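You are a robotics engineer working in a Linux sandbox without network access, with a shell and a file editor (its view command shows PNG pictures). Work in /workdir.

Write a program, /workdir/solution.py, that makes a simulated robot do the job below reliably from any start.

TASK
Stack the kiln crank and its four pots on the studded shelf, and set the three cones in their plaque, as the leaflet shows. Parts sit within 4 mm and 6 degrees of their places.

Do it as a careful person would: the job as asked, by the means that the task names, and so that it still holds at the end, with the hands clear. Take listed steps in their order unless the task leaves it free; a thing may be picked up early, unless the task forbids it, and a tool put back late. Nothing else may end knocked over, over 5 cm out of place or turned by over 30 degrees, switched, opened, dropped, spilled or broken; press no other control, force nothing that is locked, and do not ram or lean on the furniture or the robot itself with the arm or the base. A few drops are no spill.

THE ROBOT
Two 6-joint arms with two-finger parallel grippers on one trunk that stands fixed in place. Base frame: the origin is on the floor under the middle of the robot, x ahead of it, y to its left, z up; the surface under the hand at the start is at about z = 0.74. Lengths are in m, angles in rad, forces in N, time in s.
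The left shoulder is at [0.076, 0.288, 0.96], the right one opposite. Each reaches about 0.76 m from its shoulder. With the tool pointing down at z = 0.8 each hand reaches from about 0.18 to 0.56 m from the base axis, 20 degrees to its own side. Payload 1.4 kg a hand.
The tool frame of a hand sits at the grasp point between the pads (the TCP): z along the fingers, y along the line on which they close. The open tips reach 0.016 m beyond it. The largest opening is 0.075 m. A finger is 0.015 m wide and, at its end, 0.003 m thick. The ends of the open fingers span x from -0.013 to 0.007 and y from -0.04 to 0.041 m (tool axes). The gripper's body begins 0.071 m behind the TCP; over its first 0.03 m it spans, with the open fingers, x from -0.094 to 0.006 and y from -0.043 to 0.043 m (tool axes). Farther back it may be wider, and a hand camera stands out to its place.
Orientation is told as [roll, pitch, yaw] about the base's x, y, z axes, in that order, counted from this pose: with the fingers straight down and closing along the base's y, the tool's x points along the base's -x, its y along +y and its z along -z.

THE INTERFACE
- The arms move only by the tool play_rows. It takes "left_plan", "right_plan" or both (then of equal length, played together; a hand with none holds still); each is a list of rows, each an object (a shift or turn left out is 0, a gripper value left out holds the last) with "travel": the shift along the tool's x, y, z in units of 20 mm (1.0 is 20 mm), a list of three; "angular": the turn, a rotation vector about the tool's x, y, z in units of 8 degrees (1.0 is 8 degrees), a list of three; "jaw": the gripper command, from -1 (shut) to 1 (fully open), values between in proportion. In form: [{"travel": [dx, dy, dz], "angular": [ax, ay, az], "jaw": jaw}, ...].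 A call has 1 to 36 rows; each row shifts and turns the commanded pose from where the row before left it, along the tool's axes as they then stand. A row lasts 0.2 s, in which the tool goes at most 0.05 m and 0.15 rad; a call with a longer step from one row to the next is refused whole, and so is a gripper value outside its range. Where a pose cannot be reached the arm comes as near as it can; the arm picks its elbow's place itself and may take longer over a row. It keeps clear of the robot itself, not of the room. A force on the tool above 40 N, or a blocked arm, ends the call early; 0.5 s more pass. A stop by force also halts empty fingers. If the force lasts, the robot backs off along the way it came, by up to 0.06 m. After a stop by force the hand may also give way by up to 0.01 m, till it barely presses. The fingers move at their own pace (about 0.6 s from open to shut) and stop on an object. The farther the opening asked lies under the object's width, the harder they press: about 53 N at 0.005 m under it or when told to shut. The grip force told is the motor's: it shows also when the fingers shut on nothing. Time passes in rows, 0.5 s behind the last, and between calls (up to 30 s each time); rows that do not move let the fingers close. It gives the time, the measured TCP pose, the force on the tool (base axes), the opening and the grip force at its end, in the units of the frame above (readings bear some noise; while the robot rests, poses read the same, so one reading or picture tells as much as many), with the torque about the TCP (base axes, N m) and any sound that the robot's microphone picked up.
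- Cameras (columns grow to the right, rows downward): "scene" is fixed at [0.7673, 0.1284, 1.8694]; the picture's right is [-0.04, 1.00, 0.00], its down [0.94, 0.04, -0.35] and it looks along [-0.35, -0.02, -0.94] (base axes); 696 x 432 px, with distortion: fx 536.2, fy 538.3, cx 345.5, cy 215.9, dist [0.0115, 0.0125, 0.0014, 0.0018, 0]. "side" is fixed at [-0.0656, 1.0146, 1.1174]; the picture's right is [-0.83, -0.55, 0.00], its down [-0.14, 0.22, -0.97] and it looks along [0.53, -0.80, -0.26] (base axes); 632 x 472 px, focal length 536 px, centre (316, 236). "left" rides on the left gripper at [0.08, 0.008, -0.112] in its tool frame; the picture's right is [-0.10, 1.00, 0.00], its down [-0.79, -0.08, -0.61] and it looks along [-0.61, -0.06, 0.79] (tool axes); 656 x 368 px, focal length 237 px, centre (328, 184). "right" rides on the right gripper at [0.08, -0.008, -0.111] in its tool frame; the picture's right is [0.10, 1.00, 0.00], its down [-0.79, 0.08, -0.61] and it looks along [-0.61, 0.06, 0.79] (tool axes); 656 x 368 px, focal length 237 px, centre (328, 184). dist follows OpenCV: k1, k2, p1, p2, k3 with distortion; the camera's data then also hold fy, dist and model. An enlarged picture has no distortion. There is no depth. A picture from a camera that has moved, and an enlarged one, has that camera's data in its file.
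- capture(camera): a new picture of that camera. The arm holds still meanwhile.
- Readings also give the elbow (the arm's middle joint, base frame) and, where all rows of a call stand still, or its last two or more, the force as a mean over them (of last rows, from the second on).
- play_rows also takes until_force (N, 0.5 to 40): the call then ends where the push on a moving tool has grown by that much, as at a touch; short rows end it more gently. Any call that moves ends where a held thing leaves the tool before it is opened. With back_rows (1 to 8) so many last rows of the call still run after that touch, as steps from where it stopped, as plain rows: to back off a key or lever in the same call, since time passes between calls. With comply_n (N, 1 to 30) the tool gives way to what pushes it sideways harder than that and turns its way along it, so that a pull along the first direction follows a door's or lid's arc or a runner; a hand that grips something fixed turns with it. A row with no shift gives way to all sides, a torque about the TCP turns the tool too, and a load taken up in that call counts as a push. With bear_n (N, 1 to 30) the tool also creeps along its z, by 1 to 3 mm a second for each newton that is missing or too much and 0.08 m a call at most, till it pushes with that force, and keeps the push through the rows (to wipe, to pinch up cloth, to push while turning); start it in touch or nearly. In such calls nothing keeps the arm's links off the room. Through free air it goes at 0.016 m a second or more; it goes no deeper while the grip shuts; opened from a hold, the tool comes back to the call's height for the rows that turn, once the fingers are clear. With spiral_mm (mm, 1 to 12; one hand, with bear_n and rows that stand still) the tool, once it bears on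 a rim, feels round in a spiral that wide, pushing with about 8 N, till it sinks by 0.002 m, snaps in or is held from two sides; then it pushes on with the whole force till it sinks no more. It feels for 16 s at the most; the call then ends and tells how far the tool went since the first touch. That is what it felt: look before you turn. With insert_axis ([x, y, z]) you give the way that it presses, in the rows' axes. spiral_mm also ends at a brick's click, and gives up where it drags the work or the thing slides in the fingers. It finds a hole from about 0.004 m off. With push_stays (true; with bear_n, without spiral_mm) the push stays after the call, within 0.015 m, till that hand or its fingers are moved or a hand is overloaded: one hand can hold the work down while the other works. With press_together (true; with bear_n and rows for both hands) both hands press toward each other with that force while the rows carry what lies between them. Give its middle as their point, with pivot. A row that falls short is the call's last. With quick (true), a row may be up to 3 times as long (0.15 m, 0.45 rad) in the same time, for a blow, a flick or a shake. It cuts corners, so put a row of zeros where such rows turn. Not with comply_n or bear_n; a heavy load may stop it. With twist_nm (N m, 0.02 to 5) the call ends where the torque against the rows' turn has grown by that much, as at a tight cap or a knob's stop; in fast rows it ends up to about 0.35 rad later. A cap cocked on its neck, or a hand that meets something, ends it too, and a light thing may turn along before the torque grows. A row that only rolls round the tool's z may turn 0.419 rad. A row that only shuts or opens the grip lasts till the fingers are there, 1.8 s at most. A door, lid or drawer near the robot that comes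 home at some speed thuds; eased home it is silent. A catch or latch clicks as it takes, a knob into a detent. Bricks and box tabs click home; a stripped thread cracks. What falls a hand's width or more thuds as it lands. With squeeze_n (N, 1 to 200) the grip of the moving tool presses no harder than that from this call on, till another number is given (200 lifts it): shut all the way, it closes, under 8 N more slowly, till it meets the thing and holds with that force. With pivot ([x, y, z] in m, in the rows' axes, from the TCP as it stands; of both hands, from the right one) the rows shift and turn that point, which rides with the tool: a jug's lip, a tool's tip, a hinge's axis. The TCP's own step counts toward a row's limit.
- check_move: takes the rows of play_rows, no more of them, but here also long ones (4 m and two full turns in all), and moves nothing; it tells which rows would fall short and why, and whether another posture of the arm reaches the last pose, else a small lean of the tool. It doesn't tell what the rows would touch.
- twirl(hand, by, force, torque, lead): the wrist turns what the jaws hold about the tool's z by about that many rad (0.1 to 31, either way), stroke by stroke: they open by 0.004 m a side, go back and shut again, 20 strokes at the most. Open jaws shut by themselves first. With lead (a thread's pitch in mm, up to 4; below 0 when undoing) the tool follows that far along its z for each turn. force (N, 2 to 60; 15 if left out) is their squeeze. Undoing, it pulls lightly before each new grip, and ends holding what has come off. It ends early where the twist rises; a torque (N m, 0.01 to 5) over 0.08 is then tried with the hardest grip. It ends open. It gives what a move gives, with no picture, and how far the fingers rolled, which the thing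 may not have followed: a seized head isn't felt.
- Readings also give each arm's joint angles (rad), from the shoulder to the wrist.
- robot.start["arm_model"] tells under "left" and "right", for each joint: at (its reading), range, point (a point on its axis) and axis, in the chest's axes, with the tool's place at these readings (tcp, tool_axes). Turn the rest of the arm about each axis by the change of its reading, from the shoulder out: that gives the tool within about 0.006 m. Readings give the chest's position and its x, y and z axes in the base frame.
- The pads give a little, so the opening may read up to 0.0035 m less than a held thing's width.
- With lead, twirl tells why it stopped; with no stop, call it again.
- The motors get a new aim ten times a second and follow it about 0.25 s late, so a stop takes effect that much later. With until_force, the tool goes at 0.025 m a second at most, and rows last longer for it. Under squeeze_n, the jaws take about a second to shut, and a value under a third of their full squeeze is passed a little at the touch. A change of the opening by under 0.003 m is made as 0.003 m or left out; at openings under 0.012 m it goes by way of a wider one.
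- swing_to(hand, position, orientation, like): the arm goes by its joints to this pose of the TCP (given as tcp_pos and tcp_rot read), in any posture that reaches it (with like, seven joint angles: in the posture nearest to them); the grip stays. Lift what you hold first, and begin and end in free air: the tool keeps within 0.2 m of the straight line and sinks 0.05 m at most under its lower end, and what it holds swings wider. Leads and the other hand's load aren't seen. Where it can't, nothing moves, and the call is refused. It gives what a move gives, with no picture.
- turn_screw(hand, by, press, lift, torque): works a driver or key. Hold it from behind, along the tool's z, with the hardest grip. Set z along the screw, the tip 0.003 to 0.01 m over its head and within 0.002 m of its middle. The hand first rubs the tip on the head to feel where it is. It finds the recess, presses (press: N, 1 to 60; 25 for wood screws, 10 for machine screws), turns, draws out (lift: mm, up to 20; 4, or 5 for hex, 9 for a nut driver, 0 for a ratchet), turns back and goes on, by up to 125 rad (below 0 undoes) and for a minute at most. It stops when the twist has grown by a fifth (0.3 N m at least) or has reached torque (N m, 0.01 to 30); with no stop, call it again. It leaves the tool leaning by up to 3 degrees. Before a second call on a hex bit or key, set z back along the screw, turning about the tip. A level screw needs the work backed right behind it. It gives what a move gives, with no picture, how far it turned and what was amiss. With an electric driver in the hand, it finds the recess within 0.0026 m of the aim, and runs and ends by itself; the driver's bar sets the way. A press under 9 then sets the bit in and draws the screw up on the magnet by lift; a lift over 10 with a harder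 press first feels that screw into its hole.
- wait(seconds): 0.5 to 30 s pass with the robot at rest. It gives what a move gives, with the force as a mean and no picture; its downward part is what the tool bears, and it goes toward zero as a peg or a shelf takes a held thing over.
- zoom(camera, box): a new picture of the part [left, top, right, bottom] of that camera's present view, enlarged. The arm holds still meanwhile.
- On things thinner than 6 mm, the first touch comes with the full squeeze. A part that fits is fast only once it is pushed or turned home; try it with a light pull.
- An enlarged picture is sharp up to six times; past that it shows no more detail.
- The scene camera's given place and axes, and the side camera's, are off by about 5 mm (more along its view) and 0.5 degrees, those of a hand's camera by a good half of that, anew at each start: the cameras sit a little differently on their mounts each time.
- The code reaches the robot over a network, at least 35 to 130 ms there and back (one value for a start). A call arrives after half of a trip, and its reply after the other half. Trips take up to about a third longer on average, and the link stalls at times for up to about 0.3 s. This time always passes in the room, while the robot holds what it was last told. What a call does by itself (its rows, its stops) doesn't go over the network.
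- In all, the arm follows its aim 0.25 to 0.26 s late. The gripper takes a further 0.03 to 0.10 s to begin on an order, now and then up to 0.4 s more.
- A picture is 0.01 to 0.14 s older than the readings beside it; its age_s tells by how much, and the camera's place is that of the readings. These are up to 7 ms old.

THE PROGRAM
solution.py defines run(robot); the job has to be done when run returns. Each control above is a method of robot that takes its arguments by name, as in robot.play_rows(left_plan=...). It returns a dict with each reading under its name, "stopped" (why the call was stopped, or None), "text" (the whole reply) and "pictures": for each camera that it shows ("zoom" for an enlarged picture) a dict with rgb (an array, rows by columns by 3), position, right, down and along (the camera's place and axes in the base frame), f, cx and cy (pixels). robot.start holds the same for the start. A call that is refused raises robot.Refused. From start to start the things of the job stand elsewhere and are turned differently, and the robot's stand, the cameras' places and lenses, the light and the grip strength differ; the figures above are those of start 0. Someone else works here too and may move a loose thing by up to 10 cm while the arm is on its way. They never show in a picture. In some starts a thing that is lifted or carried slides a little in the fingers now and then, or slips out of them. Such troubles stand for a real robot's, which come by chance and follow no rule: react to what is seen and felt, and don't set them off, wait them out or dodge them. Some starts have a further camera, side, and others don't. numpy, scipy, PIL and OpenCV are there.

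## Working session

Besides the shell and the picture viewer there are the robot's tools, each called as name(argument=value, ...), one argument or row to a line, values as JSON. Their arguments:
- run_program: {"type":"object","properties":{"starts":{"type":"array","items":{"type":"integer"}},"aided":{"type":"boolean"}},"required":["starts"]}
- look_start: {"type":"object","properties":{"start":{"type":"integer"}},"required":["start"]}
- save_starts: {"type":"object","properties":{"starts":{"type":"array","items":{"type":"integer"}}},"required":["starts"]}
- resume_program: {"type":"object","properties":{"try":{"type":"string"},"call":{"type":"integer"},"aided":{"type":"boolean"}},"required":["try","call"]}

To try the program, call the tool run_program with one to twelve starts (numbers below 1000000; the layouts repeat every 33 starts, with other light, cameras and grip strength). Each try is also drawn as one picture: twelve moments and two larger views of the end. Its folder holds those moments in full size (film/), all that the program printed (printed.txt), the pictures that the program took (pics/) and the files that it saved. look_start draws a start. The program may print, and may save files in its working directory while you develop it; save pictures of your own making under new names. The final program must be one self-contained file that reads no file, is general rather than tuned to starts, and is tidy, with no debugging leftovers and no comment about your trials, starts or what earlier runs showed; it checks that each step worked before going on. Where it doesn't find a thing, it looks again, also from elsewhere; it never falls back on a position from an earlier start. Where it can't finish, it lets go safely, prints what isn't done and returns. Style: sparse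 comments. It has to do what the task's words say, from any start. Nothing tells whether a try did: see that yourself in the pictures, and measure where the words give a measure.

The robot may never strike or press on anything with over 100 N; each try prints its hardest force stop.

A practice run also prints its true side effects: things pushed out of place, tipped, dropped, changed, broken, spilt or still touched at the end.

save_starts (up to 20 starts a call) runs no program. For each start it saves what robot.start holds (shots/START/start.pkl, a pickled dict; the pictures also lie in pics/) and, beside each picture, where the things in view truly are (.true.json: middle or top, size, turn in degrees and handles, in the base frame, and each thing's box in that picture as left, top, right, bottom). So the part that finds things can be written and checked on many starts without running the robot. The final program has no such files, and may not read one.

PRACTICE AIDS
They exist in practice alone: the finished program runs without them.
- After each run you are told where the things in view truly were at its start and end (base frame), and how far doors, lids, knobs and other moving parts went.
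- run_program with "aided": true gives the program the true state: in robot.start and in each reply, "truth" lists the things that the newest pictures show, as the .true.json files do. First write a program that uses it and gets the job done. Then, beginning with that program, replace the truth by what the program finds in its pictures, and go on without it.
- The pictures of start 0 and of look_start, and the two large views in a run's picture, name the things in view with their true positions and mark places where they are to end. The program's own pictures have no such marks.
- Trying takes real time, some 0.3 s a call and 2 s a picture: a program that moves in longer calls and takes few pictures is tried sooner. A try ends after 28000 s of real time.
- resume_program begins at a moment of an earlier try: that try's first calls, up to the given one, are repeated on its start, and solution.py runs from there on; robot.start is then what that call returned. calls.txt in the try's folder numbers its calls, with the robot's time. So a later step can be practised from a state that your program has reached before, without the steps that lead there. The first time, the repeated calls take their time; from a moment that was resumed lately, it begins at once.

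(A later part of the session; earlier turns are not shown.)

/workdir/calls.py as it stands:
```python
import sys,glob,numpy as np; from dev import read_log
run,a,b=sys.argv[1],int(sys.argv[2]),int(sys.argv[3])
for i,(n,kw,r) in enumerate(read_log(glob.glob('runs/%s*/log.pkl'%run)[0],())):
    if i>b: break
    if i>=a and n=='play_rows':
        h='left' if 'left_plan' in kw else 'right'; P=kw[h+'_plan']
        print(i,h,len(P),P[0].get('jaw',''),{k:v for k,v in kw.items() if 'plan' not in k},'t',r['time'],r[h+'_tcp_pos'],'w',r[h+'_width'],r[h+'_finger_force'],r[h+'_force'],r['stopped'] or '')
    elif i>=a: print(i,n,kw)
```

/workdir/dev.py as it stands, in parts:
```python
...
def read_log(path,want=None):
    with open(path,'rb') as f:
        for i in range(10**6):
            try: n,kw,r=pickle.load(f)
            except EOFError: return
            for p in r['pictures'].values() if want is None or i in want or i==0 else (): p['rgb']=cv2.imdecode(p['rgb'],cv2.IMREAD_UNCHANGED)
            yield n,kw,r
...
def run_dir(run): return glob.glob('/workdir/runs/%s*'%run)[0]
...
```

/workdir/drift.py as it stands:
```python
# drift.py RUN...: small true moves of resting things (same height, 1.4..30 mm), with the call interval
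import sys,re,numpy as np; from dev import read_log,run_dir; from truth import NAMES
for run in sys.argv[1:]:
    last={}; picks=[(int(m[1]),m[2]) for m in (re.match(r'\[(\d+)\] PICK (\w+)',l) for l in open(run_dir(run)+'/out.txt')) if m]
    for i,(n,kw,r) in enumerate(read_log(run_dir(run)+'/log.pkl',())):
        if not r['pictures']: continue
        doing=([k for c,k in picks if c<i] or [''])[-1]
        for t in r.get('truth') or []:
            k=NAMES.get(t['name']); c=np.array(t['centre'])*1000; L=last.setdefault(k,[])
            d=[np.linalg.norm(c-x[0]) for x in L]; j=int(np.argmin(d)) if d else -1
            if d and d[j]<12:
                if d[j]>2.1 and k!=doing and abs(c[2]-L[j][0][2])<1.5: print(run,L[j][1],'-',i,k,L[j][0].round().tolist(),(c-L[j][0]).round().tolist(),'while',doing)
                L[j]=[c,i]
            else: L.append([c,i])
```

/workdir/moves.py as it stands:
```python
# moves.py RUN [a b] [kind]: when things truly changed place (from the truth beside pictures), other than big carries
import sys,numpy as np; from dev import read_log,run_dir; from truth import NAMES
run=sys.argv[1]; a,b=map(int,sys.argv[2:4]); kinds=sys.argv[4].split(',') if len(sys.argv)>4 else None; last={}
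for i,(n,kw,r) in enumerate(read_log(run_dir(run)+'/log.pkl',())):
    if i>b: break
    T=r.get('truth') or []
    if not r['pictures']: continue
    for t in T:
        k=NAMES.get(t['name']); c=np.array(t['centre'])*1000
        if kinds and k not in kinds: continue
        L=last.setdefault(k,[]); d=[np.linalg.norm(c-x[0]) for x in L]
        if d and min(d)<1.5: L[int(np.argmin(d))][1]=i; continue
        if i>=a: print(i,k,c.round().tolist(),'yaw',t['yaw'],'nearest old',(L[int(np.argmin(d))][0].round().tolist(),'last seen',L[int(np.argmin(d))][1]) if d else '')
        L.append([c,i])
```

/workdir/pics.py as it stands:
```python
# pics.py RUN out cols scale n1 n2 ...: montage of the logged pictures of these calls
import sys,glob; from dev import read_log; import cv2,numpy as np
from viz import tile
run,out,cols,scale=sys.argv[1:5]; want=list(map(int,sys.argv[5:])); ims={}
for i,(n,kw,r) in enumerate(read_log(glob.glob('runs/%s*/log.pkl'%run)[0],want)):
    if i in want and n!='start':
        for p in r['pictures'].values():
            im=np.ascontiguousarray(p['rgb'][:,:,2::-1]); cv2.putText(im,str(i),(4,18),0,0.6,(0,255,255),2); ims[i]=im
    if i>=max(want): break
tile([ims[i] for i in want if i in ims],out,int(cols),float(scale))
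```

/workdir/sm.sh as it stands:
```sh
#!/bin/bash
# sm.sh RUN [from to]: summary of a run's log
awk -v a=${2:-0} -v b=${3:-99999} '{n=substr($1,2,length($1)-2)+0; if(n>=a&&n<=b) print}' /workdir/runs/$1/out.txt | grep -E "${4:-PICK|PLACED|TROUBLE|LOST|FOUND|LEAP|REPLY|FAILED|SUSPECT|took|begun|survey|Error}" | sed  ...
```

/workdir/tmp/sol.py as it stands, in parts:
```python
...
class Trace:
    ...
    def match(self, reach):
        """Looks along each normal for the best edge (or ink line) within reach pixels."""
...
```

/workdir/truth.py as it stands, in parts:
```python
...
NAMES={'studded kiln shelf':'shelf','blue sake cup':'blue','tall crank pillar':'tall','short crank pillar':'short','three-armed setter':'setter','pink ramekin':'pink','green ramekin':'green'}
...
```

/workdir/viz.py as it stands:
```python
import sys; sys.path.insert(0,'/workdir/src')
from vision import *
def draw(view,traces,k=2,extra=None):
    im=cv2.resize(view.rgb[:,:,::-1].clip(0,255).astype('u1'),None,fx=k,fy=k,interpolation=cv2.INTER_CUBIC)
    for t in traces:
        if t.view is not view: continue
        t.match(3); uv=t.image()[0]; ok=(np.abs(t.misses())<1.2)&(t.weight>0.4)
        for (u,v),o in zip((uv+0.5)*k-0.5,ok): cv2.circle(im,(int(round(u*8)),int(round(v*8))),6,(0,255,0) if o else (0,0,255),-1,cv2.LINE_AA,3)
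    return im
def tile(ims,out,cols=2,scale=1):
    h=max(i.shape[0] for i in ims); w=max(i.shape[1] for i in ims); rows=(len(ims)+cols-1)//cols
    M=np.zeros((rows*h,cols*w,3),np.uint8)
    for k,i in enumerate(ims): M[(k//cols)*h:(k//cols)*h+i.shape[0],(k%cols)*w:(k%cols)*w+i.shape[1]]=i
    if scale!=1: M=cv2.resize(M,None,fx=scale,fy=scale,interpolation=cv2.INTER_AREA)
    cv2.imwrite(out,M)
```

run_program(
  starts=[4,7,13,6,19,8,9,10],
  aided=true,
)

```text
start 4: the program ran to its end; ended at 1037 s after 636 calls; force stops 0; side effects: none; picture: runs/018_start4/film.png
truly, at the start (base frame, m): studded kiln shelf middle [0.525, 0.2, 0.752], turned -90.0 degrees; blue sake cup middle [0.585, -0.146, 0.768], turned -75.0 degrees; tall crank pillar middle [0.455, 0.067, 0.785], turned 52.0 degrees; tall crank pillar middle [0.378, -0.127, 0.785], turned -50.0 degrees; tall crank pillar middle [0.497, -0.189, 0.785], turned 106.0 degrees; three-armed setter middle [0.402, 0.447, 0.746], turned 92.0 degrees; pink ramekin middle [0.449, -0.109, 0.755], turned 118.0 degrees; short crank pillar middle [0.524, -0.016, 0.77], turned -127.0 degrees; short crank pillar middle [0.365, 0.001, 0.77], turned 43.0 degrees; short crank pillar middle [0.602, 0.034, 0.77], turned -114.0 degrees; three-armed setter middle [0.568, 0.431, 0.746], turned -91.0 degrees; green ramekin middle [0.342, -0.2, 0.755], turned 168.0 degrees; short crank pillar middle [0.313, 0.331, 0.77], turned -162.0 degrees; short crank pillar middle [0.437, -0.262, 0.77], turned 145.0 degrees; short crank pillar middle [0.435, 0.018, 0.77], turned 168.0 degrees; three-armed setter middle [0.51, 0.679, 0.746], turned -25.0 degrees
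truly, at the end (base frame, m): studded kiln shelf middle [0.525, 0.2, 0.752], turned -90.0 degrees; blue sake cup middle [0.548, 0.201, 0.784], turned -30.0 degrees; tall crank pillar middle [0.618, 0.2, 0.801], turned 66.0 degrees; tall crank pillar middle [0.511, 0.262, 0.801], turned 9.0 degrees; tall crank pillar middle [0.511, 0.138, 0.801], turned 128.0 degrees; three-armed setter middle [0.537, 0.215, 0.832], turned 30.0 degrees; pink ramekin middle [0.565, 0.204, 0.853], turned 174.0 degrees; short crank pillar middle [0.619, 0.2, 0.868], turned -67.0 degrees; short crank pillar middle [0.511, 0.263, 0.868], turned 130.0 degrees; short crank pillar middle [0.619, 0.2, 0.92], turned -115.0 degrees; three-armed setter middle [0.538, 0.185, 0.884], turned 149.0 degrees; green ramekin middle [0.546, 0.201, 0.905], turned -147.0 degrees; short crank pillar middle [0.511, 0.262, 0.92], turned 138.0 degrees; short crank pillar middle [0.511, 0.139, 0.92], turned -169.0 degrees; short crank pillar middle [0.511, 0.139, 0.868], turned 169.0 degrees; three-armed setter middle [0.565, 0.2, 0.936], turned -90.0 degrees
Done.

start 7: the program ran to its end; ended at 1319 s after 720 calls; force stops 0; side effects: none; picture: runs/018_start7/film.png
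truly, at the start (base frame, m): studded kiln shelf middle [0.44, 0.116, 0.752], turned -91.0 degrees; blue sake cup middle [0.218, -0.288, 0.768], turned -171.0 degrees; tall crank pillar middle [0.333, -0.214, 0.785], turned -172.0 degrees; tall crank pillar middle [0.443, -0.299, 0.785], turned -89.0 degrees; tall crank pillar middle [0.454, -0.087, 0.785], turned 128.0 degrees; three-armed setter middle [0.272, 0.329, 0.746], turned -89.0 degrees; pink ramekin middle [0.39, -0.37, 0.755], turned -149.0 degrees; short crank pillar middle [0.529, -0.095, 0.77], turned -164.0 degrees; short crank pillar middle [0.309, -0.343, 0.77], turned 60.0 degrees; short crank pillar middle [0.291, 0.026, 0.77], turned 113.0 degrees; three-armed setter middle [0.442, 0.343, 0.746], turned -84.0 degrees; green ramekin middle [0.483, -0.208, 0.755], turned -123.0 degrees; short crank pillar middle [0.243, -0.084, 0.77], turned 51.0 degrees; short crank pillar middle [0.29, 0.141, 0.77], turned -75.0 degrees; short crank pillar middle [0.497, -0.024, 0.77], turned 148.0 degrees; three-armed setter middle [0.387, 0.536, 0.746], turned 14.0 degrees
truly, at the end (base frame, m): studded kiln shelf middle [0.44, 0.116, 0.752], turned -91.0 degrees; blue sake cup middle [0.463, 0.116, 0.784], turned -96.0 degrees; tall crank pillar middle [0.426, 0.178, 0.801], turned -126.0 degrees; tall crank pillar middle [0.426, 0.053, 0.801], turned -44.0 degrees; tall crank pillar middle [0.535, 0.115, 0.801], turned 173.0 degrees; three-armed setter middle [0.48, 0.116, 0.936], turned -90.0 degrees; pink ramekin middle [0.464, 0.116, 0.853], turned -90.0 degrees; short crank pillar middle [0.427, 0.179, 0.868], turned -138.0 degrees; short crank pillar middle [0.427, 0.054, 0.92], turned 135.0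 degrees; short crank pillar middle [0.428, 0.179, 0.92], turned 113.0 degrees; three-armed setter middle [0.48, 0.116, 0.884], turned -90.0 degrees; green ramekin middle [0.464, 0.117, 0.905], turned -94.0 degrees; short crank pillar middle [0.534, 0.115, 0.868], turned 126.0 degrees; short crank pillar middle [0.534, 0.115, 0.92], turned -32.0 degrees; short crank pillar middle [0.426, 0.053, 0.868], turned 147.0 degrees; three-armed setter middle [0.481, 0.115, 0.832], turned -90.0 degrees
Setback: the left arm was stopped: stopped in row 6 (left hand): the held thing left the tool; the commanded pose is now the measured one
Setback: the setter is not where it was
Done.

start 13: the program ran to its end; ended at 2146 s after 978 calls; force stops 0; side effects: none; picture: runs/018_start13/film.png
truly, at the start (base frame, m): studded kiln shelf middle [0.622, 0.037, 0.752], turned -93.0 degrees; blue sake cup middle [0.662, -0.362, 0.768], turned -140.0 degrees; tall crank pillar middle [0.418, -0.007, 0.785], turned -146.0 degrees; tall crank pillar middle [0.41, -0.152, 0.785], turned -171.0 degrees; tall crank pillar middle [0.652, -0.287, 0.785], turned -63.0 degrees; three-armed setter middle [0.498, 0.247, 0.746], turned -81.0 degrees; pink ramekin middle [0.563, -0.127, 0.755], turned 81.0 degrees; short crank pillar middle [0.563, -0.264, 0.77], turned 160.0 degrees; short crank pillar middle [0.644, -0.447, 0.77], turned -118.0 degrees; short crank pillar middle [0.422, -0.408, 0.77], turned 38.0 degrees; three-armed setter middle [0.68, 0.251, 0.746], turned -83.0 degrees; green ramekin middle [0.575, -0.37, 0.755], turned -85.0 degrees; short crank pillar middle [0.405, 0.059, 0.77], turned 155.0 degrees; short crank pillar middle [0.404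, -0.21, 0.77], turned 18.0 degrees; short crank pillar middle [0.696, -0.162, 0.77], turned -23.0 degrees; three-armed setter middle [0.545, 0.462, 0.746], turned 22.0 degrees
truly, at the end (base frame, m): studded kiln shelf middle [0.622, 0.037, 0.752], turned -93.0 degrees; blue sake cup middle [0.644, 0.036, 0.784], turned -127.0 degrees; tall crank pillar middle [0.612, 0.1, 0.801], turned -114.0 degrees; tall crank pillar middle [0.716, 0.033, 0.801], turned -149.0 degrees; tall crank pillar middle [0.605, -0.024, 0.801], turned -23.0 degrees; three-armed setter middle [0.663, 0.035, 0.832], turned -93.0 degrees; pink ramekin middle [0.646, 0.032, 0.853], turned 139.0 degrees; short crank pillar middle [0.718, 0.032, 0.92], turned -144.0 degrees; short crank pillar middle [0.606, -0.025, 0.868], turned -3.0 degrees; short crank pillar middle [0.717, 0.032, 0.868], turned 113.0 degrees; three-armed setter middle [0.663, 0.034, 0.884], turned -93.0 degrees; green ramekin middle [0.646, 0.037, 0.905], turned -58.0 degrees; short crank pillar middle [0.539, 0.074, 0.769], turned 4.0 degrees; short crank pillar middle [0.764, 0.142, 0.752], turned -113.0 degrees; short crank pillar middle [0.612, 0.1, 0.868], turned 29.0 degrees; three-armed setter middle [0.734, -0.089, 0.748], turned 136.0 degrees
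Setback: the setter is not where it was
Setback: the left camera does not show what was expected
Setback: the fingers closed to 0.000 m on the pink
Setback: the pink is not where it was
Setback: the setter is not where it was
Setback: the stack has come apart
Setback: no arm can bring the short to its place
Setback: no arm can bring the short to its place
Setback: no arm can bring the short to its place
Setback: no arm can bring the short to its place
Setback: no arm can bring the short to its place
Setback: no arm can bring the short to its place
Setback: no arm can bring the short to its place
Setback: no arm can bring the short to its place
Setback: no arm can bring the short to its place
Setback: no arm can bring the short to its place
Setback: no arm can bring the short to its place
dev abort

start 6: the program ran to its end; ended at 1272 s after 790 calls; force stops 0; side effects: none; picture: runs/018_start6/film.png
truly, at the start (base frame, m): studded kiln shelf middle [0.578, 0.09, 0.752], turned 3.0 degrees; blue sake cup middle [0.667, -0.352, 0.768], turned -110.0 degrees; tall crank pillar middle [0.665, -0.206, 0.785], turned 74.0 degrees; tall crank pillar middle [0.614, -0.153, 0.785], turned -44.0 degrees; tall crank pillar middle [0.535, -0.231, 0.785], turned -127.0 degrees; three-armed setter middle [0.461, 0.314, 0.746], turned -88.0 degrees; pink ramekin middle [0.406, -0.298, 0.755], turned -83.0 degrees; short crank pillar middle [0.371, -0.222, 0.77], turned -51.0 degrees; short crank pillar middle [0.532, -0.16, 0.77], turned 45.0 degrees; short crank pillar middle [0.487, -0.387, 0.77], turned 149.0 degrees; three-armed setter middle [0.655, 0.305, 0.746], turned -86.0 degrees; green ramekin middle [0.581, -0.378, 0.755], turned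 -82.0 degrees; short crank pillar middle [0.438, 0.011, 0.77], turned -4.0 degrees; short crank pillar middle [0.52, -0.109, 0.77], turned -169.0 degrees; short crank pillar middle [0.614, -0.069, 0.77], turned 131.0 degrees; three-armed setter middle [0.632, 0.494, 0.746], turned -98.0 degrees
truly, at the end (base frame, m): studded kiln shelf middle [0.578, 0.089, 0.752], turned 3.0 degrees; blue sake cup middle [0.577, 0.113, 0.784], turned -47.0 degrees; tall crank pillar middle [0.641, 0.078, 0.801], turned 92.0 degrees; tall crank pillar middle [0.516, 0.072, 0.801], turned -26.0 degrees; tall crank pillar middle [0.573, 0.183, 0.801], turned -78.0 degrees; three-armed setter middle [0.593, 0.103, 0.832], turned -117.0 degrees; pink ramekin middle [0.578, 0.112, 0.853], turned -65.0 degrees; short crank pillar middle [0.642, 0.078, 0.868], turned -18.0 degrees; short crank pillar middle [0.574, 0.184, 0.92], turned 92.0 degrees; short crank pillar middle [0.517, 0.073, 0.868], turned -148.0 degrees; three-armed setter middle [0.594, 0.104, 0.884], turned -117.0 degrees; green ramekin middle [0.579, 0.114, 0.905], turned -34.0 degrees; short crank pillar middle [0.574, 0.184, 0.868], turned 29.0 degrees; short crank pillar middle [0.642, 0.079, 0.92], turned -151.0 degrees; short crank pillar middle [0.517, 0.073, 0.92], turned 150.0 degrees; three-armed setter middle [0.593, 0.103, 0.936], turned -117.0 degrees
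Setback: the teal does not go home
Done.

start 19: the program ran to its end; ended at 1227 s after 764 calls; force stops 0; side effects: none; picture: runs/018_start19/film.png
truly, at the start (base frame, m): studded kiln shelf middle [0.583, 0.151, 0.752], turned 179.0 degrees; blue sake cup middle [0.628, -0.293, 0.768], turned -157.0 degrees; tall crank pillar middle [0.602, -0.02, 0.785], turned 148.0 degrees; tall crank pillar middle [0.526, -0.065, 0.785], turned 111.0 degrees; tall crank pillar middle [0.522, -0.312, 0.785], turned -38.0 degrees; three-armed setter middle [0.466, 0.382, 0.746], turned -89.0 degrees; pink ramekin middle [0.613, -0.196, 0.755], turned 95.0 degrees; short crank pillar middle [0.692, -0.202, 0.77], turned 56.0 degrees; short crank pillar middle [0.362, -0.057, 0.77], turned 69.0 degrees; short crank pillar middle [0.457, -0.262, 0.77], turned -94.0 degrees; three-armed setter middle [0.638, 0.369, 0.746], turned -91.0 degrees; green ramekin middle [0.596, -0.103, 0.755], turned -74.0 degrees; short crank pillar middle [0.532, -0.233, 0.77], turned -111.0 degrees; short crank pillar middle [0.385, 0.181, 0.77], turned 40.0 degrees; short crank pillar middle [0.684, -0.103, 0.77], turned -10.0 degrees; three-armed setter middle [0.45, 0.578, 0.746], turned -13.0 degrees
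truly, at the end (base frame, m): studded kiln shelf middle [0.583, 0.151, 0.752], turned 179.0 degrees; blue sake cup middle [0.583, 0.129, 0.784], turned -158.0 degrees; tall crank pillar middle [0.583, 0.056, 0.801], turned 148.0 degrees; tall crank pillar middle [0.646, 0.165, 0.801], turned 155.0 degrees; tall crank pillar middle [0.521, 0.166, 0.801], turned 7.0 degrees; three-armed setter middle [0.584, 0.111, 0.884], turned 179.0 degrees; pink ramekin middle [0.585, 0.128, 0.853], turned -154.0 degrees; short crank pillar middle [0.582, 0.057, 0.92], turned 70.0 degrees; short crank pillar middle [0.583, 0.057, 0.868], turned 83.0 degrees; short crank pillar middle [0.521, 0.166, 0.868], turned -51.0 degrees; three-armed setter middle [0.584, 0.11, 0.936], turned 179.0 degrees; green ramekin middle [0.585, 0.13, 0.905], turned -58.0 degrees; short crank pillar middle [0.647, 0.165, 0.92], turned -82.0 degrees; short crank pillar middle [0.647, 0.165, 0.868], turned 69.0 degrees; short crank pillar middle [0.522, 0.166, 0.92], turned 5.0 degrees; three-armed setter middle [0.6, 0.138, 0.832], turned -60.0 degrees
Setback: the right arm was stopped: stopped in row 12 (right hand): the held thing left the tool; the commanded pose is now the measured one
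Done.

start 8: the program ran to its end; ended at 1194 s after 708 calls; force stops 0; side effects: none; picture: runs/018_start8/film.png
truly, at the start (base frame, m): studded kiln shelf middle [0.475, 0.15, 0.752], turned -90.0 degrees; blue sake cup middle [0.576, -0.265, 0.768], turned 33.0 degrees; tall crank pillar middle [0.463, -0.21, 0.785], turned 4.0 degrees; tall crank pillar middle [0.471, 0.006, 0.785], turned -119.0 degrees; tall crank pillar middle [0.538, -0.118, 0.785], turned 148.0 degrees; three-armed setter middle [0.352, 0.369, 0.746], turned -87.0 degrees; pink ramekin middle [0.459, -0.291, 0.755], turned -82.0 degrees; short crank pillar middle [0.387, -0.241, 0.77], turned -155.0 degrees; short crank pillar middle [0.316, -0.145, 0.77], turned -70.0 degrees; short crank pillar middle [0.374, -0.195, 0.77], turned 179.0 degrees; three-armed setter middle [0.554, 0.359, 0.746], turned -74.0 degrees; green ramekin middle [0.551, -0.024, 0.755], turned 128.0 degrees; short crank pillar middle [0.286, 0.048, 0.77], turned -166.0 degrees; short crank pillar middle [0.291, -0.203, 0.77], turned 43.0 degrees; short crank pillar middle [0.257, -0.019, 0.77], turned -54.0 degrees; three-armed setter middle [0.447, 0.578, 0.746], turned -58.0 degrees
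truly, at the end (base frame, m): studded kiln shelf middle [0.475, 0.15, 0.752], turned -90.0 degrees; blue sake cup middle [0.497, 0.15, 0.784], turned 78.0 degrees; tall crank pillar middle [0.46, 0.087, 0.801], turned 34.0 degrees; tall crank pillar middle [0.57, 0.149, 0.801], turned -89.0 degrees; tall crank pillar middle [0.46, 0.213, 0.801], turned 178.0 degrees; three-armed setter middle [0.488, 0.134, 0.832], turned 150.0 degrees; pink ramekin middle [0.498, 0.152, 0.853], turned -82.0 degrees; short crank pillar middle [0.462, 0.087, 0.92], turned -125.0 degrees; short crank pillar middle [0.461, 0.212, 0.868], turned -10.0 degrees; short crank pillar middle [0.57, 0.15, 0.92], turned -166.0 degrees; three-armed setter middle [0.516, 0.149, 0.884], turned -90.0 degrees; green ramekin middle [0.496, 0.15, 0.905], turned 129.0 degrees; short crank pillar middle [0.57, 0.149, 0.868], turned -118.0 degrees; short crank pillar middle [0.461, 0.088, 0.868], turned 57.0 degrees; short crank pillar middle [0.462, 0.212, 0.92], turned 36.0 degrees; three-armed setter middle [0.516, 0.148, 0.936], turned -90.0 degrees
Setback: the left arm was stopped: stopped in row 17 (left hand): the held thing left the tool; the commanded pose is now the measured one
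Done.

start 9: the program ran to its end; ended at 1158 s after 796 calls; force stops 0; side effects: none; picture: runs/018_start9/film.png
truly, at the start (base frame, m): studded kiln shelf middle [0.561, 0.257, 0.752], turned -89.0 degrees; blue sake cup middle [0.562, -0.083, 0.768], turned 45.0 degrees; tall crank pillar middle [0.41, 0.225, 0.785], turned 39.0 degrees; tall crank pillar middle [0.612, 0.119, 0.785], turned -159.0 degrees; tall crank pillar middle [0.51, 0.116, 0.785], turned 161.0 degrees; three-armed setter middle [0.427, 0.458, 0.746], turned -87.0 degrees; pink ramekin middle [0.669, -0.209, 0.755], turned -86.0 degrees; short crank pillar middle [0.512, 0.005, 0.77], turned -100.0 degrees; short crank pillar middle [0.381, -0.126, 0.77], turned -116.0 degrees; short crank pillar middle [0.361, 0.15, 0.77], turned -172.0 degrees; three-armed setter middle [0.636, 0.478, 0.746], turned -116.0 degrees; green ramekin middle [0.487, -0.209, 0.755], turned 152.0 degrees; short crank pillar middle [0.556, 0.069, 0.77], turned -20.0 degrees; short crank pillar middle [0.389, 0.29, 0.77], turned -108.0 degrees; short crank pillar middle [0.363, 0.233, 0.77], turned 23.0 degrees; three-armed setter middle [0.399, 0.657, 0.746], turned 43.0 degrees
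truly, at the end (base frame, m): studded kiln shelf middle [0.561, 0.257, 0.752], turned -89.0 degrees; blue sake cup middle [0.584, 0.257, 0.784], turned 45.0 degrees; tall crank pillar middle [0.546, 0.32, 0.801], turned 55.0 degrees; tall crank pillar middle [0.656, 0.258, 0.801], turned -143.0 degrees; tall crank pillar middle [0.548, 0.195, 0.801], turned 162.0 degrees; three-armed setter middle [0.601, 0.257, 0.832], turned -90.0 degrees; pink ramekin middle [0.583, 0.257, 0.853], turned -55.0 degrees; short crank pillar middle [0.548, 0.195, 0.868], turned -68.0 degrees; short crank pillar middle [0.549, 0.195, 0.92], turned -69.0 degrees; short crank pillar middle [0.656, 0.259, 0.868], turned -156.0 degrees; three-armed setter middle [0.603, 0.258, 0.936], turned -89.0 degrees; green ramekin middle [0.584, 0.258, 0.905], turned -147.0 degrees; short crank pillar middle [0.547, 0.319, 0.92], turned 12.0 degrees; short crank pillar middle [0.655, 0.258, 0.92], turned -107.0 degrees; short crank pillar middle [0.546, 0.32, 0.868], turned 24.0 degrees; three-armed setter middle [0.574, 0.273, 0.884], turned 32.0 degrees
Done.

start 10: the program ran to its end; ended at 1292 s after 747 calls; force stops 0; side effects: none; picture: runs/018_start10/film.png
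truly, at the start (base frame, m): studded kiln shelf middle [0.542, 0.104, 0.752], turned -90.0 degrees; blue sake cup middle [0.537, -0.202, 0.768], turned -85.0 degrees; tall crank pillar middle [0.326, -0.167, 0.785], turned 139.0 degrees; tall crank pillar middle [0.497, -0.113, 0.785], turned -109.0 degrees; tall crank pillar middle [0.408, -0.36, 0.785], turned -51.0 degrees; three-armed setter middle [0.414, 0.316, 0.746], turned -92.0 degrees; pink ramekin middle [0.52, -0.276, 0.755], turned -90.0 degrees; short crank pillar middle [0.305, 0.022, 0.77], turned -9.0 degrees; short crank pillar middle [0.597, -0.172, 0.77], turned 172.0 degrees; short crank pillar middle [0.496, -0.04, 0.77], turned 26.0 degrees; three-armed setter middle [0.594, 0.309, 0.746], turned -98.0 degrees; green ramekin middle [0.434, -0.255, 0.755], turned -111.0 degrees; short crank pillar middle [0.563, -0.088, 0.77], turned 109.0 degrees; short crank pillar middle [0.559, -0.031, 0.77], turned -154.0 degrees; short crank pillar middle [0.346, -0.224, 0.77], turned 124.0 degrees; three-armed setter middle [0.476, 0.505, 0.746], turned -165.0 degrees
truly, at the end (base frame, m): studded kiln shelf middle [0.542, 0.104, 0.752], turned -90.0 degrees; blue sake cup middle [0.565, 0.104, 0.784], turned -86.0 degrees; tall crank pillar middle [0.637, 0.104, 0.801], turned -177.0 degrees; tall crank pillar middle [0.529, 0.166, 0.801], turned -79.0 degrees; tall crank pillar middle [0.528, 0.042, 0.801], turned -6.0 degrees; three-armed setter middle [0.583, 0.104, 0.884], turned -90.0 degrees; pink ramekin middle [0.566, 0.105, 0.853], turned -45.0 degrees; short crank pillar middle [0.529, 0.166, 0.868], turned 21.0 degrees; short crank pillar middle [0.529, 0.042, 0.92], turned -158.0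 degrees; short crank pillar middle [0.528, 0.042, 0.868], turned 41.0 degrees; three-armed setter middle [0.583, 0.103, 0.936], turned -90.0 degrees; green ramekin middle [0.566, 0.104, 0.905], turned -67.0 degrees; short crank pillar middle [0.53, 0.166, 0.92], turned 125.0 degrees; short crank pillar middle [0.638, 0.103, 0.92], turned -170.0 degrees; short crank pillar middle [0.638, 0.103, 0.868], turned 169.0 degrees; three-armed setter middle [0.557, 0.089, 0.832], turned 150.0 degrees
Setback: the yellow is not where it was
Done.
```

```bash
cd /workdir; python drift.py 018_start4 018_start13; python moves.py 018_start4 150 700 pink; ./sm.sh 018_start4 | cut -c1-140
```

```text
018_start13 500 - 504 short [610.0, -25.0, 870.0] [2.0, -1.0, 0.0] while pink
018_start13 507 - 510 short [612.0, -26.0, 870.0] [-6.0, 2.0, -1.0] while pink
018_start13 507 - 510 short [618.0, 98.0, 870.0] [0.0, 3.0, 0.0] while pink
018_start13 507 - 510 setter [672.0, 32.0, 874.0] [-5.0, 1.0, 1.0] while pink
018_start13 555 - 561 short [606.0, -24.0, 869.0] [-2.0, 0.0, -1.0] while pink
018_start13 555 - 561 short [617.0, 100.0, 870.0] [-5.0, -6.0, 0.0] while pink
018_start13 561 - 564 setter [670.0, 34.0, 871.0] [3.0, -2.0, -1.0] while pink
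018_start13 598 - 603 short [613.0, 93.0, 870.0] [0.0, -11.0, 1.0] while pink
018_start13 823 - 836 pink [645.0, 36.0, 853.0] [1.0, -4.0, 0.0] while setter
018_start13 823 - 836 short [604.0, -24.0, 868.0] [2.0, -1.0, 0.0] while setter
195 pink [446.0, -107.0, 790.0] yaw 118.0 nearest old ([449.0, -109.0, 755.0], 'last seen', 191)
198 pink [546.0, 200.0, 884.0] yaw 163.0 nearest old ([446.0, -107.0, 790.0], 'last seen', 196)
201 pink [547.0, 201.0, 864.0] yaw 164.0 nearest old ([546.0, 200.0, 884.0], 'last seen', 199)
209 pink [547.0, 200.0, 853.0] yaw 163.0 nearest old ([547.0, 201.0, 864.0], 'last seen', 202)
325 pink [565.0, 204.0, 853.0] yaw 174.0 nearest old ([547.0, 200.0, 853.0], 'last seen', 318)
[11] survey 51s [276. -344.] {} vs truth 16/16 shift [-2.6 -5.1] turn -0.1 rms 0.8 max 1.7
[28] begun 135s {} vs truth 16/16 shift [-2.6 -5.2] turn -0.1 rms 1.2 max 2.5
[28] PICK blue left [582.5 -151.3 740. ] -> [544.7 195.2 756. ] tilt 59 pt [0. 0. 38.] cost 0.2+0.4
[59] PLACED blue [1.1 1.7 0. ] vs shelf [-1.6 0.9 16. ] yaw -0.0 t=189
[59] PICK tall left [452.9 62.2 740. ] -> [616.9 195.6 756. ] tilt 35 pt [0. 0. 56.] cost 0.0+0.0
[90] PLACED tall [1. 0.4 0. ] vs shelf [-0.2 72.9 16. ] yaw 0.0 t=234
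[90] PICK tall left [375.9 -133. 740. ] -> [508.8 257.9 756. ] tilt 28 pt [0. 0. 56.] cost 0.0+0.0
[121] PLACED tall [0.9 0.4 0. ] vs shelf [-62.7 -35.4 16. ] yaw -0.0 t=287
[121] PICK tall right [495. -195.4 740. ] -> [509.2 133.2 756. ] tilt 46 pt [0. 0. 56.] cost 0.0+0.0
[150] PLACED tall [-0.3 0.4 0. ] vs shelf [61.4 -36. 16. ] yaw 0.0 t=350
[150] PICK setter left [416.6 442.9 740. ] -> [545.4 196.2 826. ] tilt 10 pt [0. 44. 6.] cost 0.0+0.1
[183] PLACED setter [0.4 0.2 0. ] vs shelf [-0.3 0.8 86. ] yaw -0.4 t=410
[183] PICK pink left [446.6 -114.7 740. ] -> [545.4 196.2 838. ] tilt 28 pt [0. 0. 17.] cost 0.0+1.4
[210] PLACED pink [0.3 -0.3 0. ] vs shelf [-0.4 1. 98. ] yaw -0.0 t=452
[210] PICK short left [522.2 -21.9 740. ] -> [617. 196. 838.] tilt 35 pt [0. 0. 26.] cost 0.0+0.1
[237] PLACED short [0.1 -0.2 0. ] vs shelf [-0.1 72.1 98. ] yaw 0.0 t=490
[237] PICK short left [362.5 -4.3 740. ] -> [509.3 258.2 838. ] tilt 10 pt [0. 0. 26.] cost 0.0+0.0
[264] PLACED short [0.6 0.2 0. ] vs shelf [-62.8 -34.7 98. ] yaw 0.0 t=542
[264] PICK short left [432. 13. 740.] -> [509.2 133.3 838. ] tilt 20 pt [0. 0. 26.] cost 0.0+0.1
[297] PLACED short [0.3 0.4 0. ] vs shelf [61.3 -35.1 98. ] yaw -0.0 t=597
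[297] PICK setter left [546.9 426.9 740. ] -> [545.2 195.8 878. ] tilt 20 pt [0. 44. 6.] cost 0.1+0.2
[326] PLACED setter [0.1 0.8 0. ] vs shelf [-0.6 -0. 138. ] yaw -1.4 t=658
[326] PICK green left [338.9 -207.1 740. ] -> [545.4 196.3 890. ] tilt 28 pt [0. 0. 17.] cost 0.1+1.4
[357] PLACED green [-0.2 0.2 0. ] vs shelf [-0.6 -0.2 150. ] yaw -0.0 t=704
[357] PICK short left [599.9 29.3 740. ] -> [617.3 195.9 890. ] tilt 41 pt [0. 0. 26.] cost 0.0+0.1
[387] PLACED short [-0.6 0.6 0. ] vs shelf [-1.3 71.4 150. ] yaw -0.0 t=743
[387] PICK short left [309.9 326.2 740. ] -> [509.7 258.3 890. ] tilt 20 pt [0. 0. 26.] cost 0.1+0.1
[414] PLACED short [-0.4 -0.1 0. ] vs shelf [-62.1 -35.6 150. ] yaw 0.0 t=796
[414] PICK short right [434.7 -268.1 740. ] -> [509.2 133.8 890. ] tilt 54 pt [0. 0. 26.] cost 0.0+0.0
[443] PLACED short [0.5 1.1 0. ] vs shelf [60.3 -35.5 150. ] yaw 0.0 t=856
[443] PICK setter left [499.2 659.2 740. ] -> [545.4 196.1 930. ] tilt 28 pt [0. 44. 6.] cost 0.1+0.2
[475] PLACED setter [0.4 -0.4 0. ] vs shelf [0.7 0.6 190. ] yaw 0.3 t=916
[475] PICK yellow left [307.4 -129. 740. ] -> [545.5 196.1 942. ] tilt 28 pt [0. 0. 23.5] cost 0.0+0.3
[501] PLACED yellow [0.3 -0.4 0. ] vs shelf [0.7 0.6 202. ] yaw -0.0 t=959
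[501] PICK plaque left [371.9 299.1 740. ] -> [442.7 196.3 756. ] tilt 30 pt [0. 0. 9.] cost 0.3+7.2
[519] LEAP pink [7.2 1.1 0. ] [0. 0. 0.] 0.18->0.57/83
[531] PLACED plaque [-0. 0. 0.] vs shelf [-0.3 -102.2 16. ] yaw -0.5 t=1033
[531] PICK red left [353. 79.4 745.1] -> [445. 224.4 761.1] tilt 41 pt [0. -1.5 42. ] cost 0.5+0.2
[566] PLACED red [-0.5 -0.2 0. ] vs shelf [-28.6 -100.3 21.1] yaw -0.4 t=1100
[566] PICK teal left [346.5 151.3 745.1] -> [443.8 195.9 761.1] tilt 41 pt [0. -1.5 42. ] cost 0.4+1.2
[570] LEAP red [1.5 0.5 0. ] [0. 0. 5.6] 0.10->0.95/28
[596] PLACED teal [-0.4 -0. 0. ] vs shelf [-0.3 -101.5 21.1] yaw -0.9 t=1169
[596] PICK purple right [350. 115.4 745.1] -> [443.8 167.6 761.1] tilt 46 pt [0. -1.5 42. ] cost 0.1+1.2
[626] PLACED purple [-0.1 0. 0. ] vs shelf [27.7 -101.4 21.1] yaw -0.8 t=1252
[636] took 1270s
```

View /workdir/runs/018_start4/film.png

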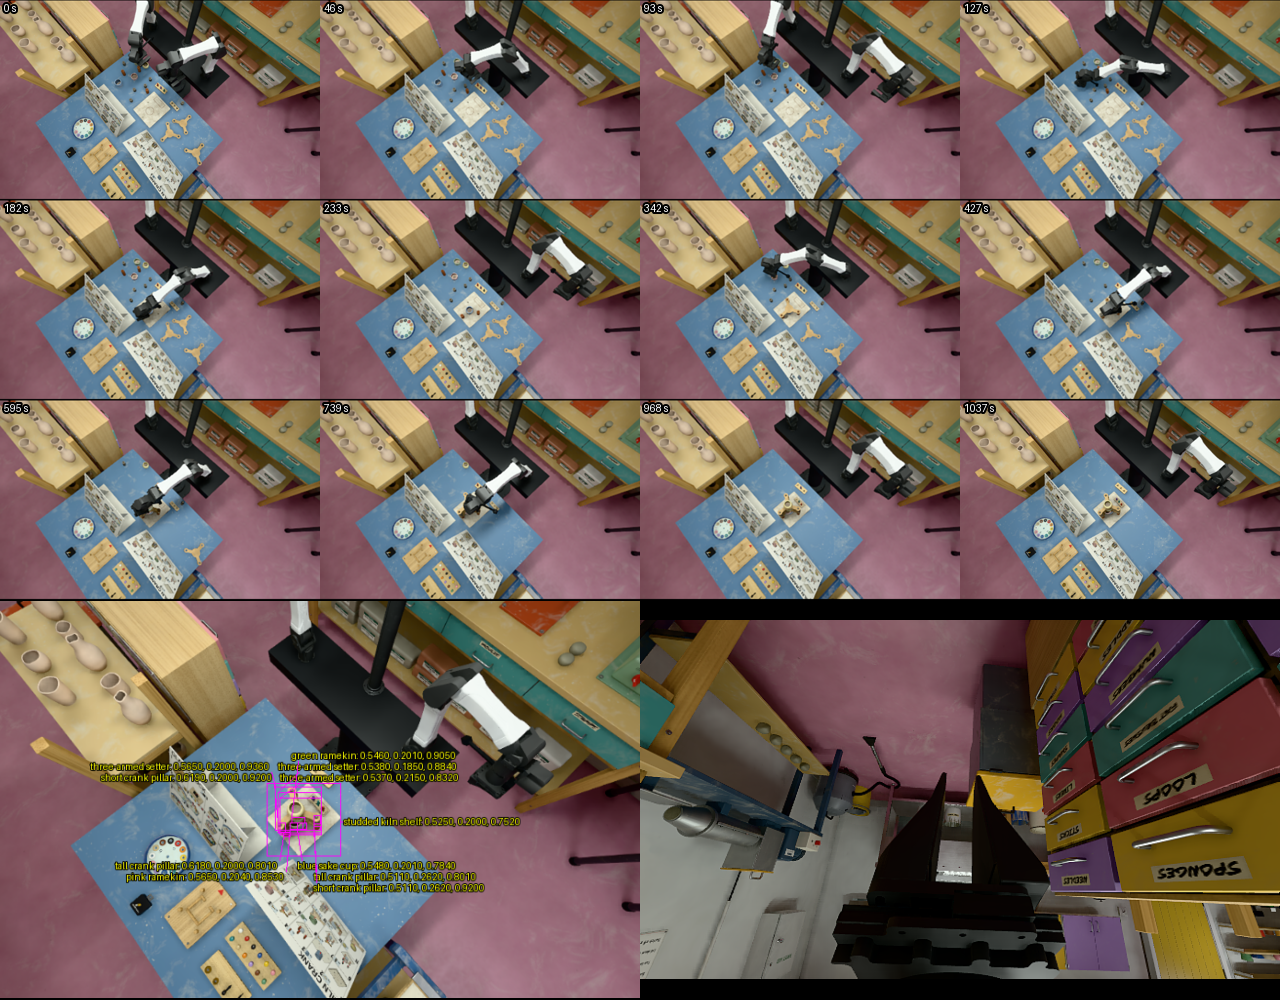

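```bash
cd /workdir && ./sm.sh 018_start4 297 328 "." ; python calls.py 018_start4 317 326 | cut -c1-220; python moves.py 018_start4 300 330; ./sm.sh 018_start13 815 840 "."
```

```text
[297] look l [-0.1 -0.2 0.1 0.3 -0.8 0.1] 0.76/2560 short [1.3 0.8 0. 0. 0. 0. ] 0.68/500 3s
[297] PLACED short [0.3 0.4 0. ] vs shelf [61.3 -35.1 98. ] yaw -0.0 t=597
[297] PICK setter left [546.9 426.9 740. ] -> [545.2 195.8 878. ] tilt 20 pt [0. 44. 6.] cost 0.1+0.2
[301] look l [-0. -0.9 0.5 -0.1 0.3 -0.6] 0.95/913 setter [-0.3 -0.3 0. 0. 0. -0.4] 0.95/689 3s
[302] shift miss [1.8 -0.7 0.9] [1.9 -1.3 -1. ] F [-0.4 1.1 1.2]
[302] settle [1.8 -0.7 0.9] in 0
[303] shift miss [1.3 0. 0.7] [3.4 -3. -2.5] F [0.8 -0.3 0.4]
[305] look l [-0. -0.4 0.2 0.6 0.2 -0.5] 0.93/690 setter [0. 0.3 0. 0. 0. -0.1] 0.93/512 3s
[306] shift miss [1.7 0.9 0.8] [3.7 -7.9 -3.3] F [-1.2 0.3 0.7]
[307] shift miss [-0.1 0. 0.2] [-1.8 3.4 5.6] F [1.7 0.2 -1.1]
[307] settle [-0.1 0. 0.2] in 2
[308] grip 21.5 44.7
[309] shift miss [4.9 1.2 3.2] [4.4 -25.7 -0.6] F [-4.7 -1.6 -1.4]
[311] look l [0. 0.1 0.3 0.7 -0.1 -0.5] 0.86/844 setter [0.3 0.3 -0.4 4.4 -8.9 1.6] 0.81/512 2s
[315] look l [0.7 2. -0.1 -0.1 1.3 1.1] 0.81/2470 setter [0.4 -0.5 -0.8 -6. 1.5 4.9] 0.73/460 4s
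[316] shift miss [-0. -1.7 0.7] [-4.4 2.9 -2.3] F [5.7 -0.3 0.2]
[318] look l [-0.2 -0.3 -0.5 -0.8 0.8 -0.3] 0.80/2472 setter [0.4 -0.4 -0.7 -5.8 1.9 4.5] 0.75/452 4s
[319] shift miss [-0.6 0.6 -0.3] [1.8 4.6 3. ] F [0.7 0.5 -0.5]
[319] settle [-0.6 0.7 -0.5] in 1
[320] shift miss [0.6 0.1 2.5] [-3.5 -2.4 -0.2] F [-4.4 0.3 -3.1]
[321] shift miss [-0.8 0.5 -1.4] [-3.1 3.1 0.2] F [4.2 -0.5 -0.4]
[322] shift miss [-1.2 1.2 -0.7] [0.2 1.5 1.5] F [0.4 0. 0.9]
[322] release at [546.3 194.5 878.7] force [0.4 0. 0.9]
[324] shift miss [-0.5 -0. -2.6] [0.1 3.7 -1.3] F [-0.7 0. -0.1]
[326] look l [0.8 0. 0.6 -0.7 2.1 -0. ] 0.76/2600 setter [-3. 3.5 0. 0. 0. -18.3] 0.77/811 8s
[326] PLACED setter [0.1 0.8 0. ] vs shelf [-0.6 -0. 138. ] yaw -1.4 t=658
[326] PICK green left [338.9 -207.1 740. ] -> [545.4 196.3 890. ] tilt 28 pt [0. 0. 17.] cost 0.1+1.4
317 capture {'camera': 'left'}
318 zoom {'camera': 'left', 'box': [175, 54, 504, 238]}
319 left 2  {} t 517.1 [0.5224, 0.2407, 0.9274] w 0.0215 44.6 [0.7, 0.5, -0.5] 
320 left 3  {} t 518.3 [0.5213, 0.2417, 0.9174] w 0.0215 44.5 [-4.4, 0.3, -3.1] 
321 left 2  {} t 519.3 [0.5227, 0.2415, 0.9197] w 0.0215 44.2 [4.2, -0.5, -0.4] 
322 left 5  {} t 520.9 [0.5233, 0.2414, 0.9046] w 0.0215 44.5 [0.4, 0.0, 0.9] 
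323 left 1 -0.17333333333333334 {'squeeze_n': 200} t 521.9 [0.5253, 0.2409, 0.9064] w 0.0314 0.0 [0.7, 0.2, 0.5] 
324 left 7  {} t 523.9 [0.5252, 0.2394, 0.941] w 0.0314 0.0 [-0.7, 0.0, -0.1] 
325 capture {'camera': 'left'}
326 zoom {'camera': 'left', 'box': [183, 33, 483, 201]}
310 setter [562.0, 429.0, 771.0] yaw -91.0 nearest old ([568.0, 431.0, 746.0], 'last seen', 305)
314 setter [539.0, 189.0, 913.0] yaw 150.0 nearest old ([537.0, 218.0, 861.0], 'last seen', 169)
317 setter [537.0, 186.0, 911.0] yaw 150.0 nearest old ([539.0, 189.0, 913.0], 'last seen', 315)
325 setter [537.0, 215.0, 832.0] yaw 30.0 nearest old ([539.0, 216.0, 832.0], 'last seen', 318)
325 pink [565.0, 204.0, 853.0] yaw 174.0 nearest old ([547.0, 200.0, 853.0], 'last seen', 318)
325 setter [537.0, 185.0, 884.0] yaw 149.0 nearest old ([537.0, 186.0, 911.0], 'last seen', 318)
[816] FOUND setter [726.2 -92.5 740. ] lean 0
[820] look l [-0.9 1.3 -0.5 -0.1 0.2 0.3] 0.79/3024 setter [0.3 -0.4 1. 3.7 5.8 1.7] 0.71/718 4s
[821] shift miss [1.6 -2.4 -0.3] [-2.9 1.5 0.1] F [-1.6 0.3 -1. ]
[823] look l [-0.1 0.6 -0.8 -0.1 0.2 0.8] 0.77/3098 setter [0.3 -0.4 1. 3.8 5.8 2.3] 0.68/704 3s
[824] shift miss [1.2 -1.5 2.7] [-6.5 -11. 3.7] F [2.9 -0.5 -1.4]
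[825] shift miss [1.3 -1.3 4.1] [-3. -8.4 -1. ] F [3.1 0.3 -1.6]
[826] shift miss [-1.3 -0.5 -7.6] [2.5 11.4 -0.1] F [-4.2 0.8 -2.7]
[827] shift miss [1.2 0.8 1.8] [-0.6 -2.2 -0.2] F [1.2 0.4 -0.3]
[828] shift miss [1. 0.4 0.2] [-0.5 -1.7 -1.7] F [-2.5 0.6 -1.4]
[829] shift miss [0.4 0.6 0.6] [-0.6 -2.8 -0.6] F [-2.1 0.7 -2.2]
[829] settle [0.4 0.6 0.7] in 6
[830] shift miss [-0.3 0.4 -0.6] [0.1 -0.2 -1.3] F [0.7 -0.6 -1.9]
[831] shift miss [-0.5 0.4 -1.9] [-0.3 0.6 -1.7] F [0.8 -0.3 -2.3]
[832] shift miss [-0.6 1.1 -1.6] [3.4 3.3 2. ] F [1.8 -0.6 -1.1]
[833] shift miss [-1.2 0.2 -1.4] [6.2 2.7 3.2] F [2.9 -1.5 0.2]
[833] release at [648.9 46.2 878.8] force [2.9 -1.5 0.2]
[835] shift miss [1.3 0. -2.1] [4.5 3. -2.5] F [-2.1 -0.3 -0.1]
[836] LEAP pink [1.2 -4.2 0. ] [0. 0. 0.] 0.41->0.85/42
[837] look l [-0.5 -0.4 0.3 -0.2 -0.8 -0.4] 0.80/2750 setter [-3.7 -0.5 0. 0. 0. 5.8] 0.77/920 4s
[837] PLACED setter [1.4 -1.7 0. ] vs shelf [2.6 1.7 138. ] yaw -0.1 t=2068
[837] PICK green right [580.3 -360.9 740. ] -> [648.4 45.8 890. ] tilt 54 pt [0. 0. 17.] cost 0.5+3.3
```

```bash
cd /workdir && python pics.py 018_start4 tmp/a.png 2 1.0 317 318 325 326 && echo ok
```

```text
ok
```

View /workdir/tmp/a.png

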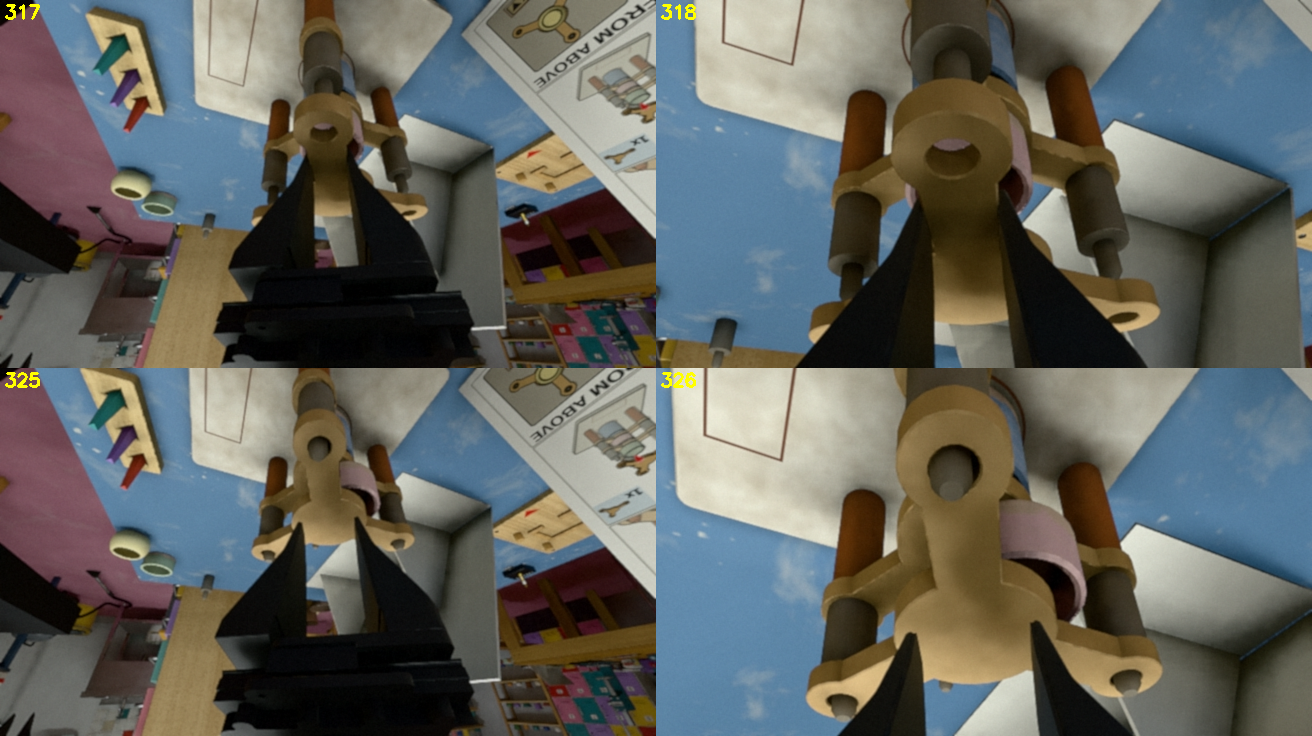

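```bash
cd /workdir && cat > potmove.py <<'E'
# moves of placed pots (truth), with the step that was going on
import sys,re,numpy as np; from dev import read_log,run_dir; from truth import NAMES
for run in sys.argv[1:]:
    last={}; picks=[(int(m[1]),m[2],m[3]) for m in (re.match(r'\[(\d+)\] PICK (\w+) (\w)',l) for l in open(run_dir(run)+'/out.txt')) if m]; out=[]
    for i,(n,kw,r) in enumerate(read_log(run_dir(run)+'/log.pkl',())):
        if not r['pictures']: continue
        doing=([k+h for c,k,h in picks if c<i] or [''])[-1]
        for t in r.get('truth') or []:
            k=NAMES.get(t['name']); c=np.r_[np.array(t['centre'])*1000,t['yaw']]
            if k not in('blue','pink','green'): continue
            if k in last and abs(c[2]-{'blue':784,'pink':853,'green':905}[k])<1.5 and abs(c[2]-last[k][0][2])<1.5:
                d=c-last[k][0]
                if np.hypot(*d[:2])>1.5 or abs(d[3])>1.5: out.append('%s %d-%d (%d,%d,%d°) %s'%(k,last[k][1],i,round(d[0]),round(d[1]),d[3],doing))
            last[k]=(c,i)
    print(run,'; '.join(out))
E
python potmove.py 017_start{1,2,3,4,5,6,7,13} 018_start{4,6,7,8,9,10,13,19}
```

```text
017_start1 
017_start2 
017_start3 green 388-397 (2,0,0°) shortl
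017_start4 pink 260-262 (4,-5,8°) shortl; pink 323-325 (3,4,-6°) shortl; pink 416-418 (2,-2,4°) shortl; pink 745-747 (-2,2,-2°) shortl; pink 751-753 (1,-4,4°) shortl; pink 753-755 (2,-14,-347°) shortl; pink 755-757 (8,12,339°) shortl; pink 1073-1086 (1,2,-3°) shortl; pink 1193-1195 (2,-2,4°) shortl
017_start5 
017_start6 
017_start7 pink 324-326 (3,-2,4°) shortl; pink 437-439 (1,1,-3°) shortr; pink 583-591 (-3,-2,4°) setterl
017_start13 
018_start4 pink 318-325 (18,4,11°) setterl
018_start6 
018_start7 
018_start8 
018_start9 
018_start10 
018_start13 pink 317-324 (0,-2,7°) setterl; pink 555-561 (-13,13,5°) pinkr; pink 598-603 (2,0,0°) pinkl; pink 823-836 (1,-4,6°) setterl
018_start19 
```

```bash
cd /workdir && cat > solution.py <<'E'
import sys; sys.path.insert(0,'/workdir')
import dev, numpy as np
from truth import NAMES
def run(robot):
    L=[]
    for i,x in enumerate(dev.read_log(dev.run_dir('018_start4')+'/log.pkl',())):
        if i>324: break
        if i>=320: L.append((i,x))
    def show(tag):
        r=robot.capture(camera='left')
        print(tag,[(NAMES[t['name']][:2],[round(v*1000) for v in t['centre']],t['yaw']) for t in r['truth'] if NAMES[t['name']]=='pink' or t['centre'][2]>0.82])
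    show('start')
    for i,(n,kw,r0) in L:
        r=getattr(robot,n)(**kw); print(i,r['left_tcp_pos'],r0['left_tcp_pos'],r['left_force'],[k for k in r if 'sound' in k or 'heard' in k]); show(i)
E
grep -n "^319\|^32[0-4]" runs/018_start4/calls.txt | cut -c1-150
```

```text
319:319 517.1 s play_rows
320:320 518.3 s play_rows
321:321 519.3 s play_rows
322:322 520.9 s play_rows
323:323 521.9 s play_rows
324:324 523.9 s play_rows
```

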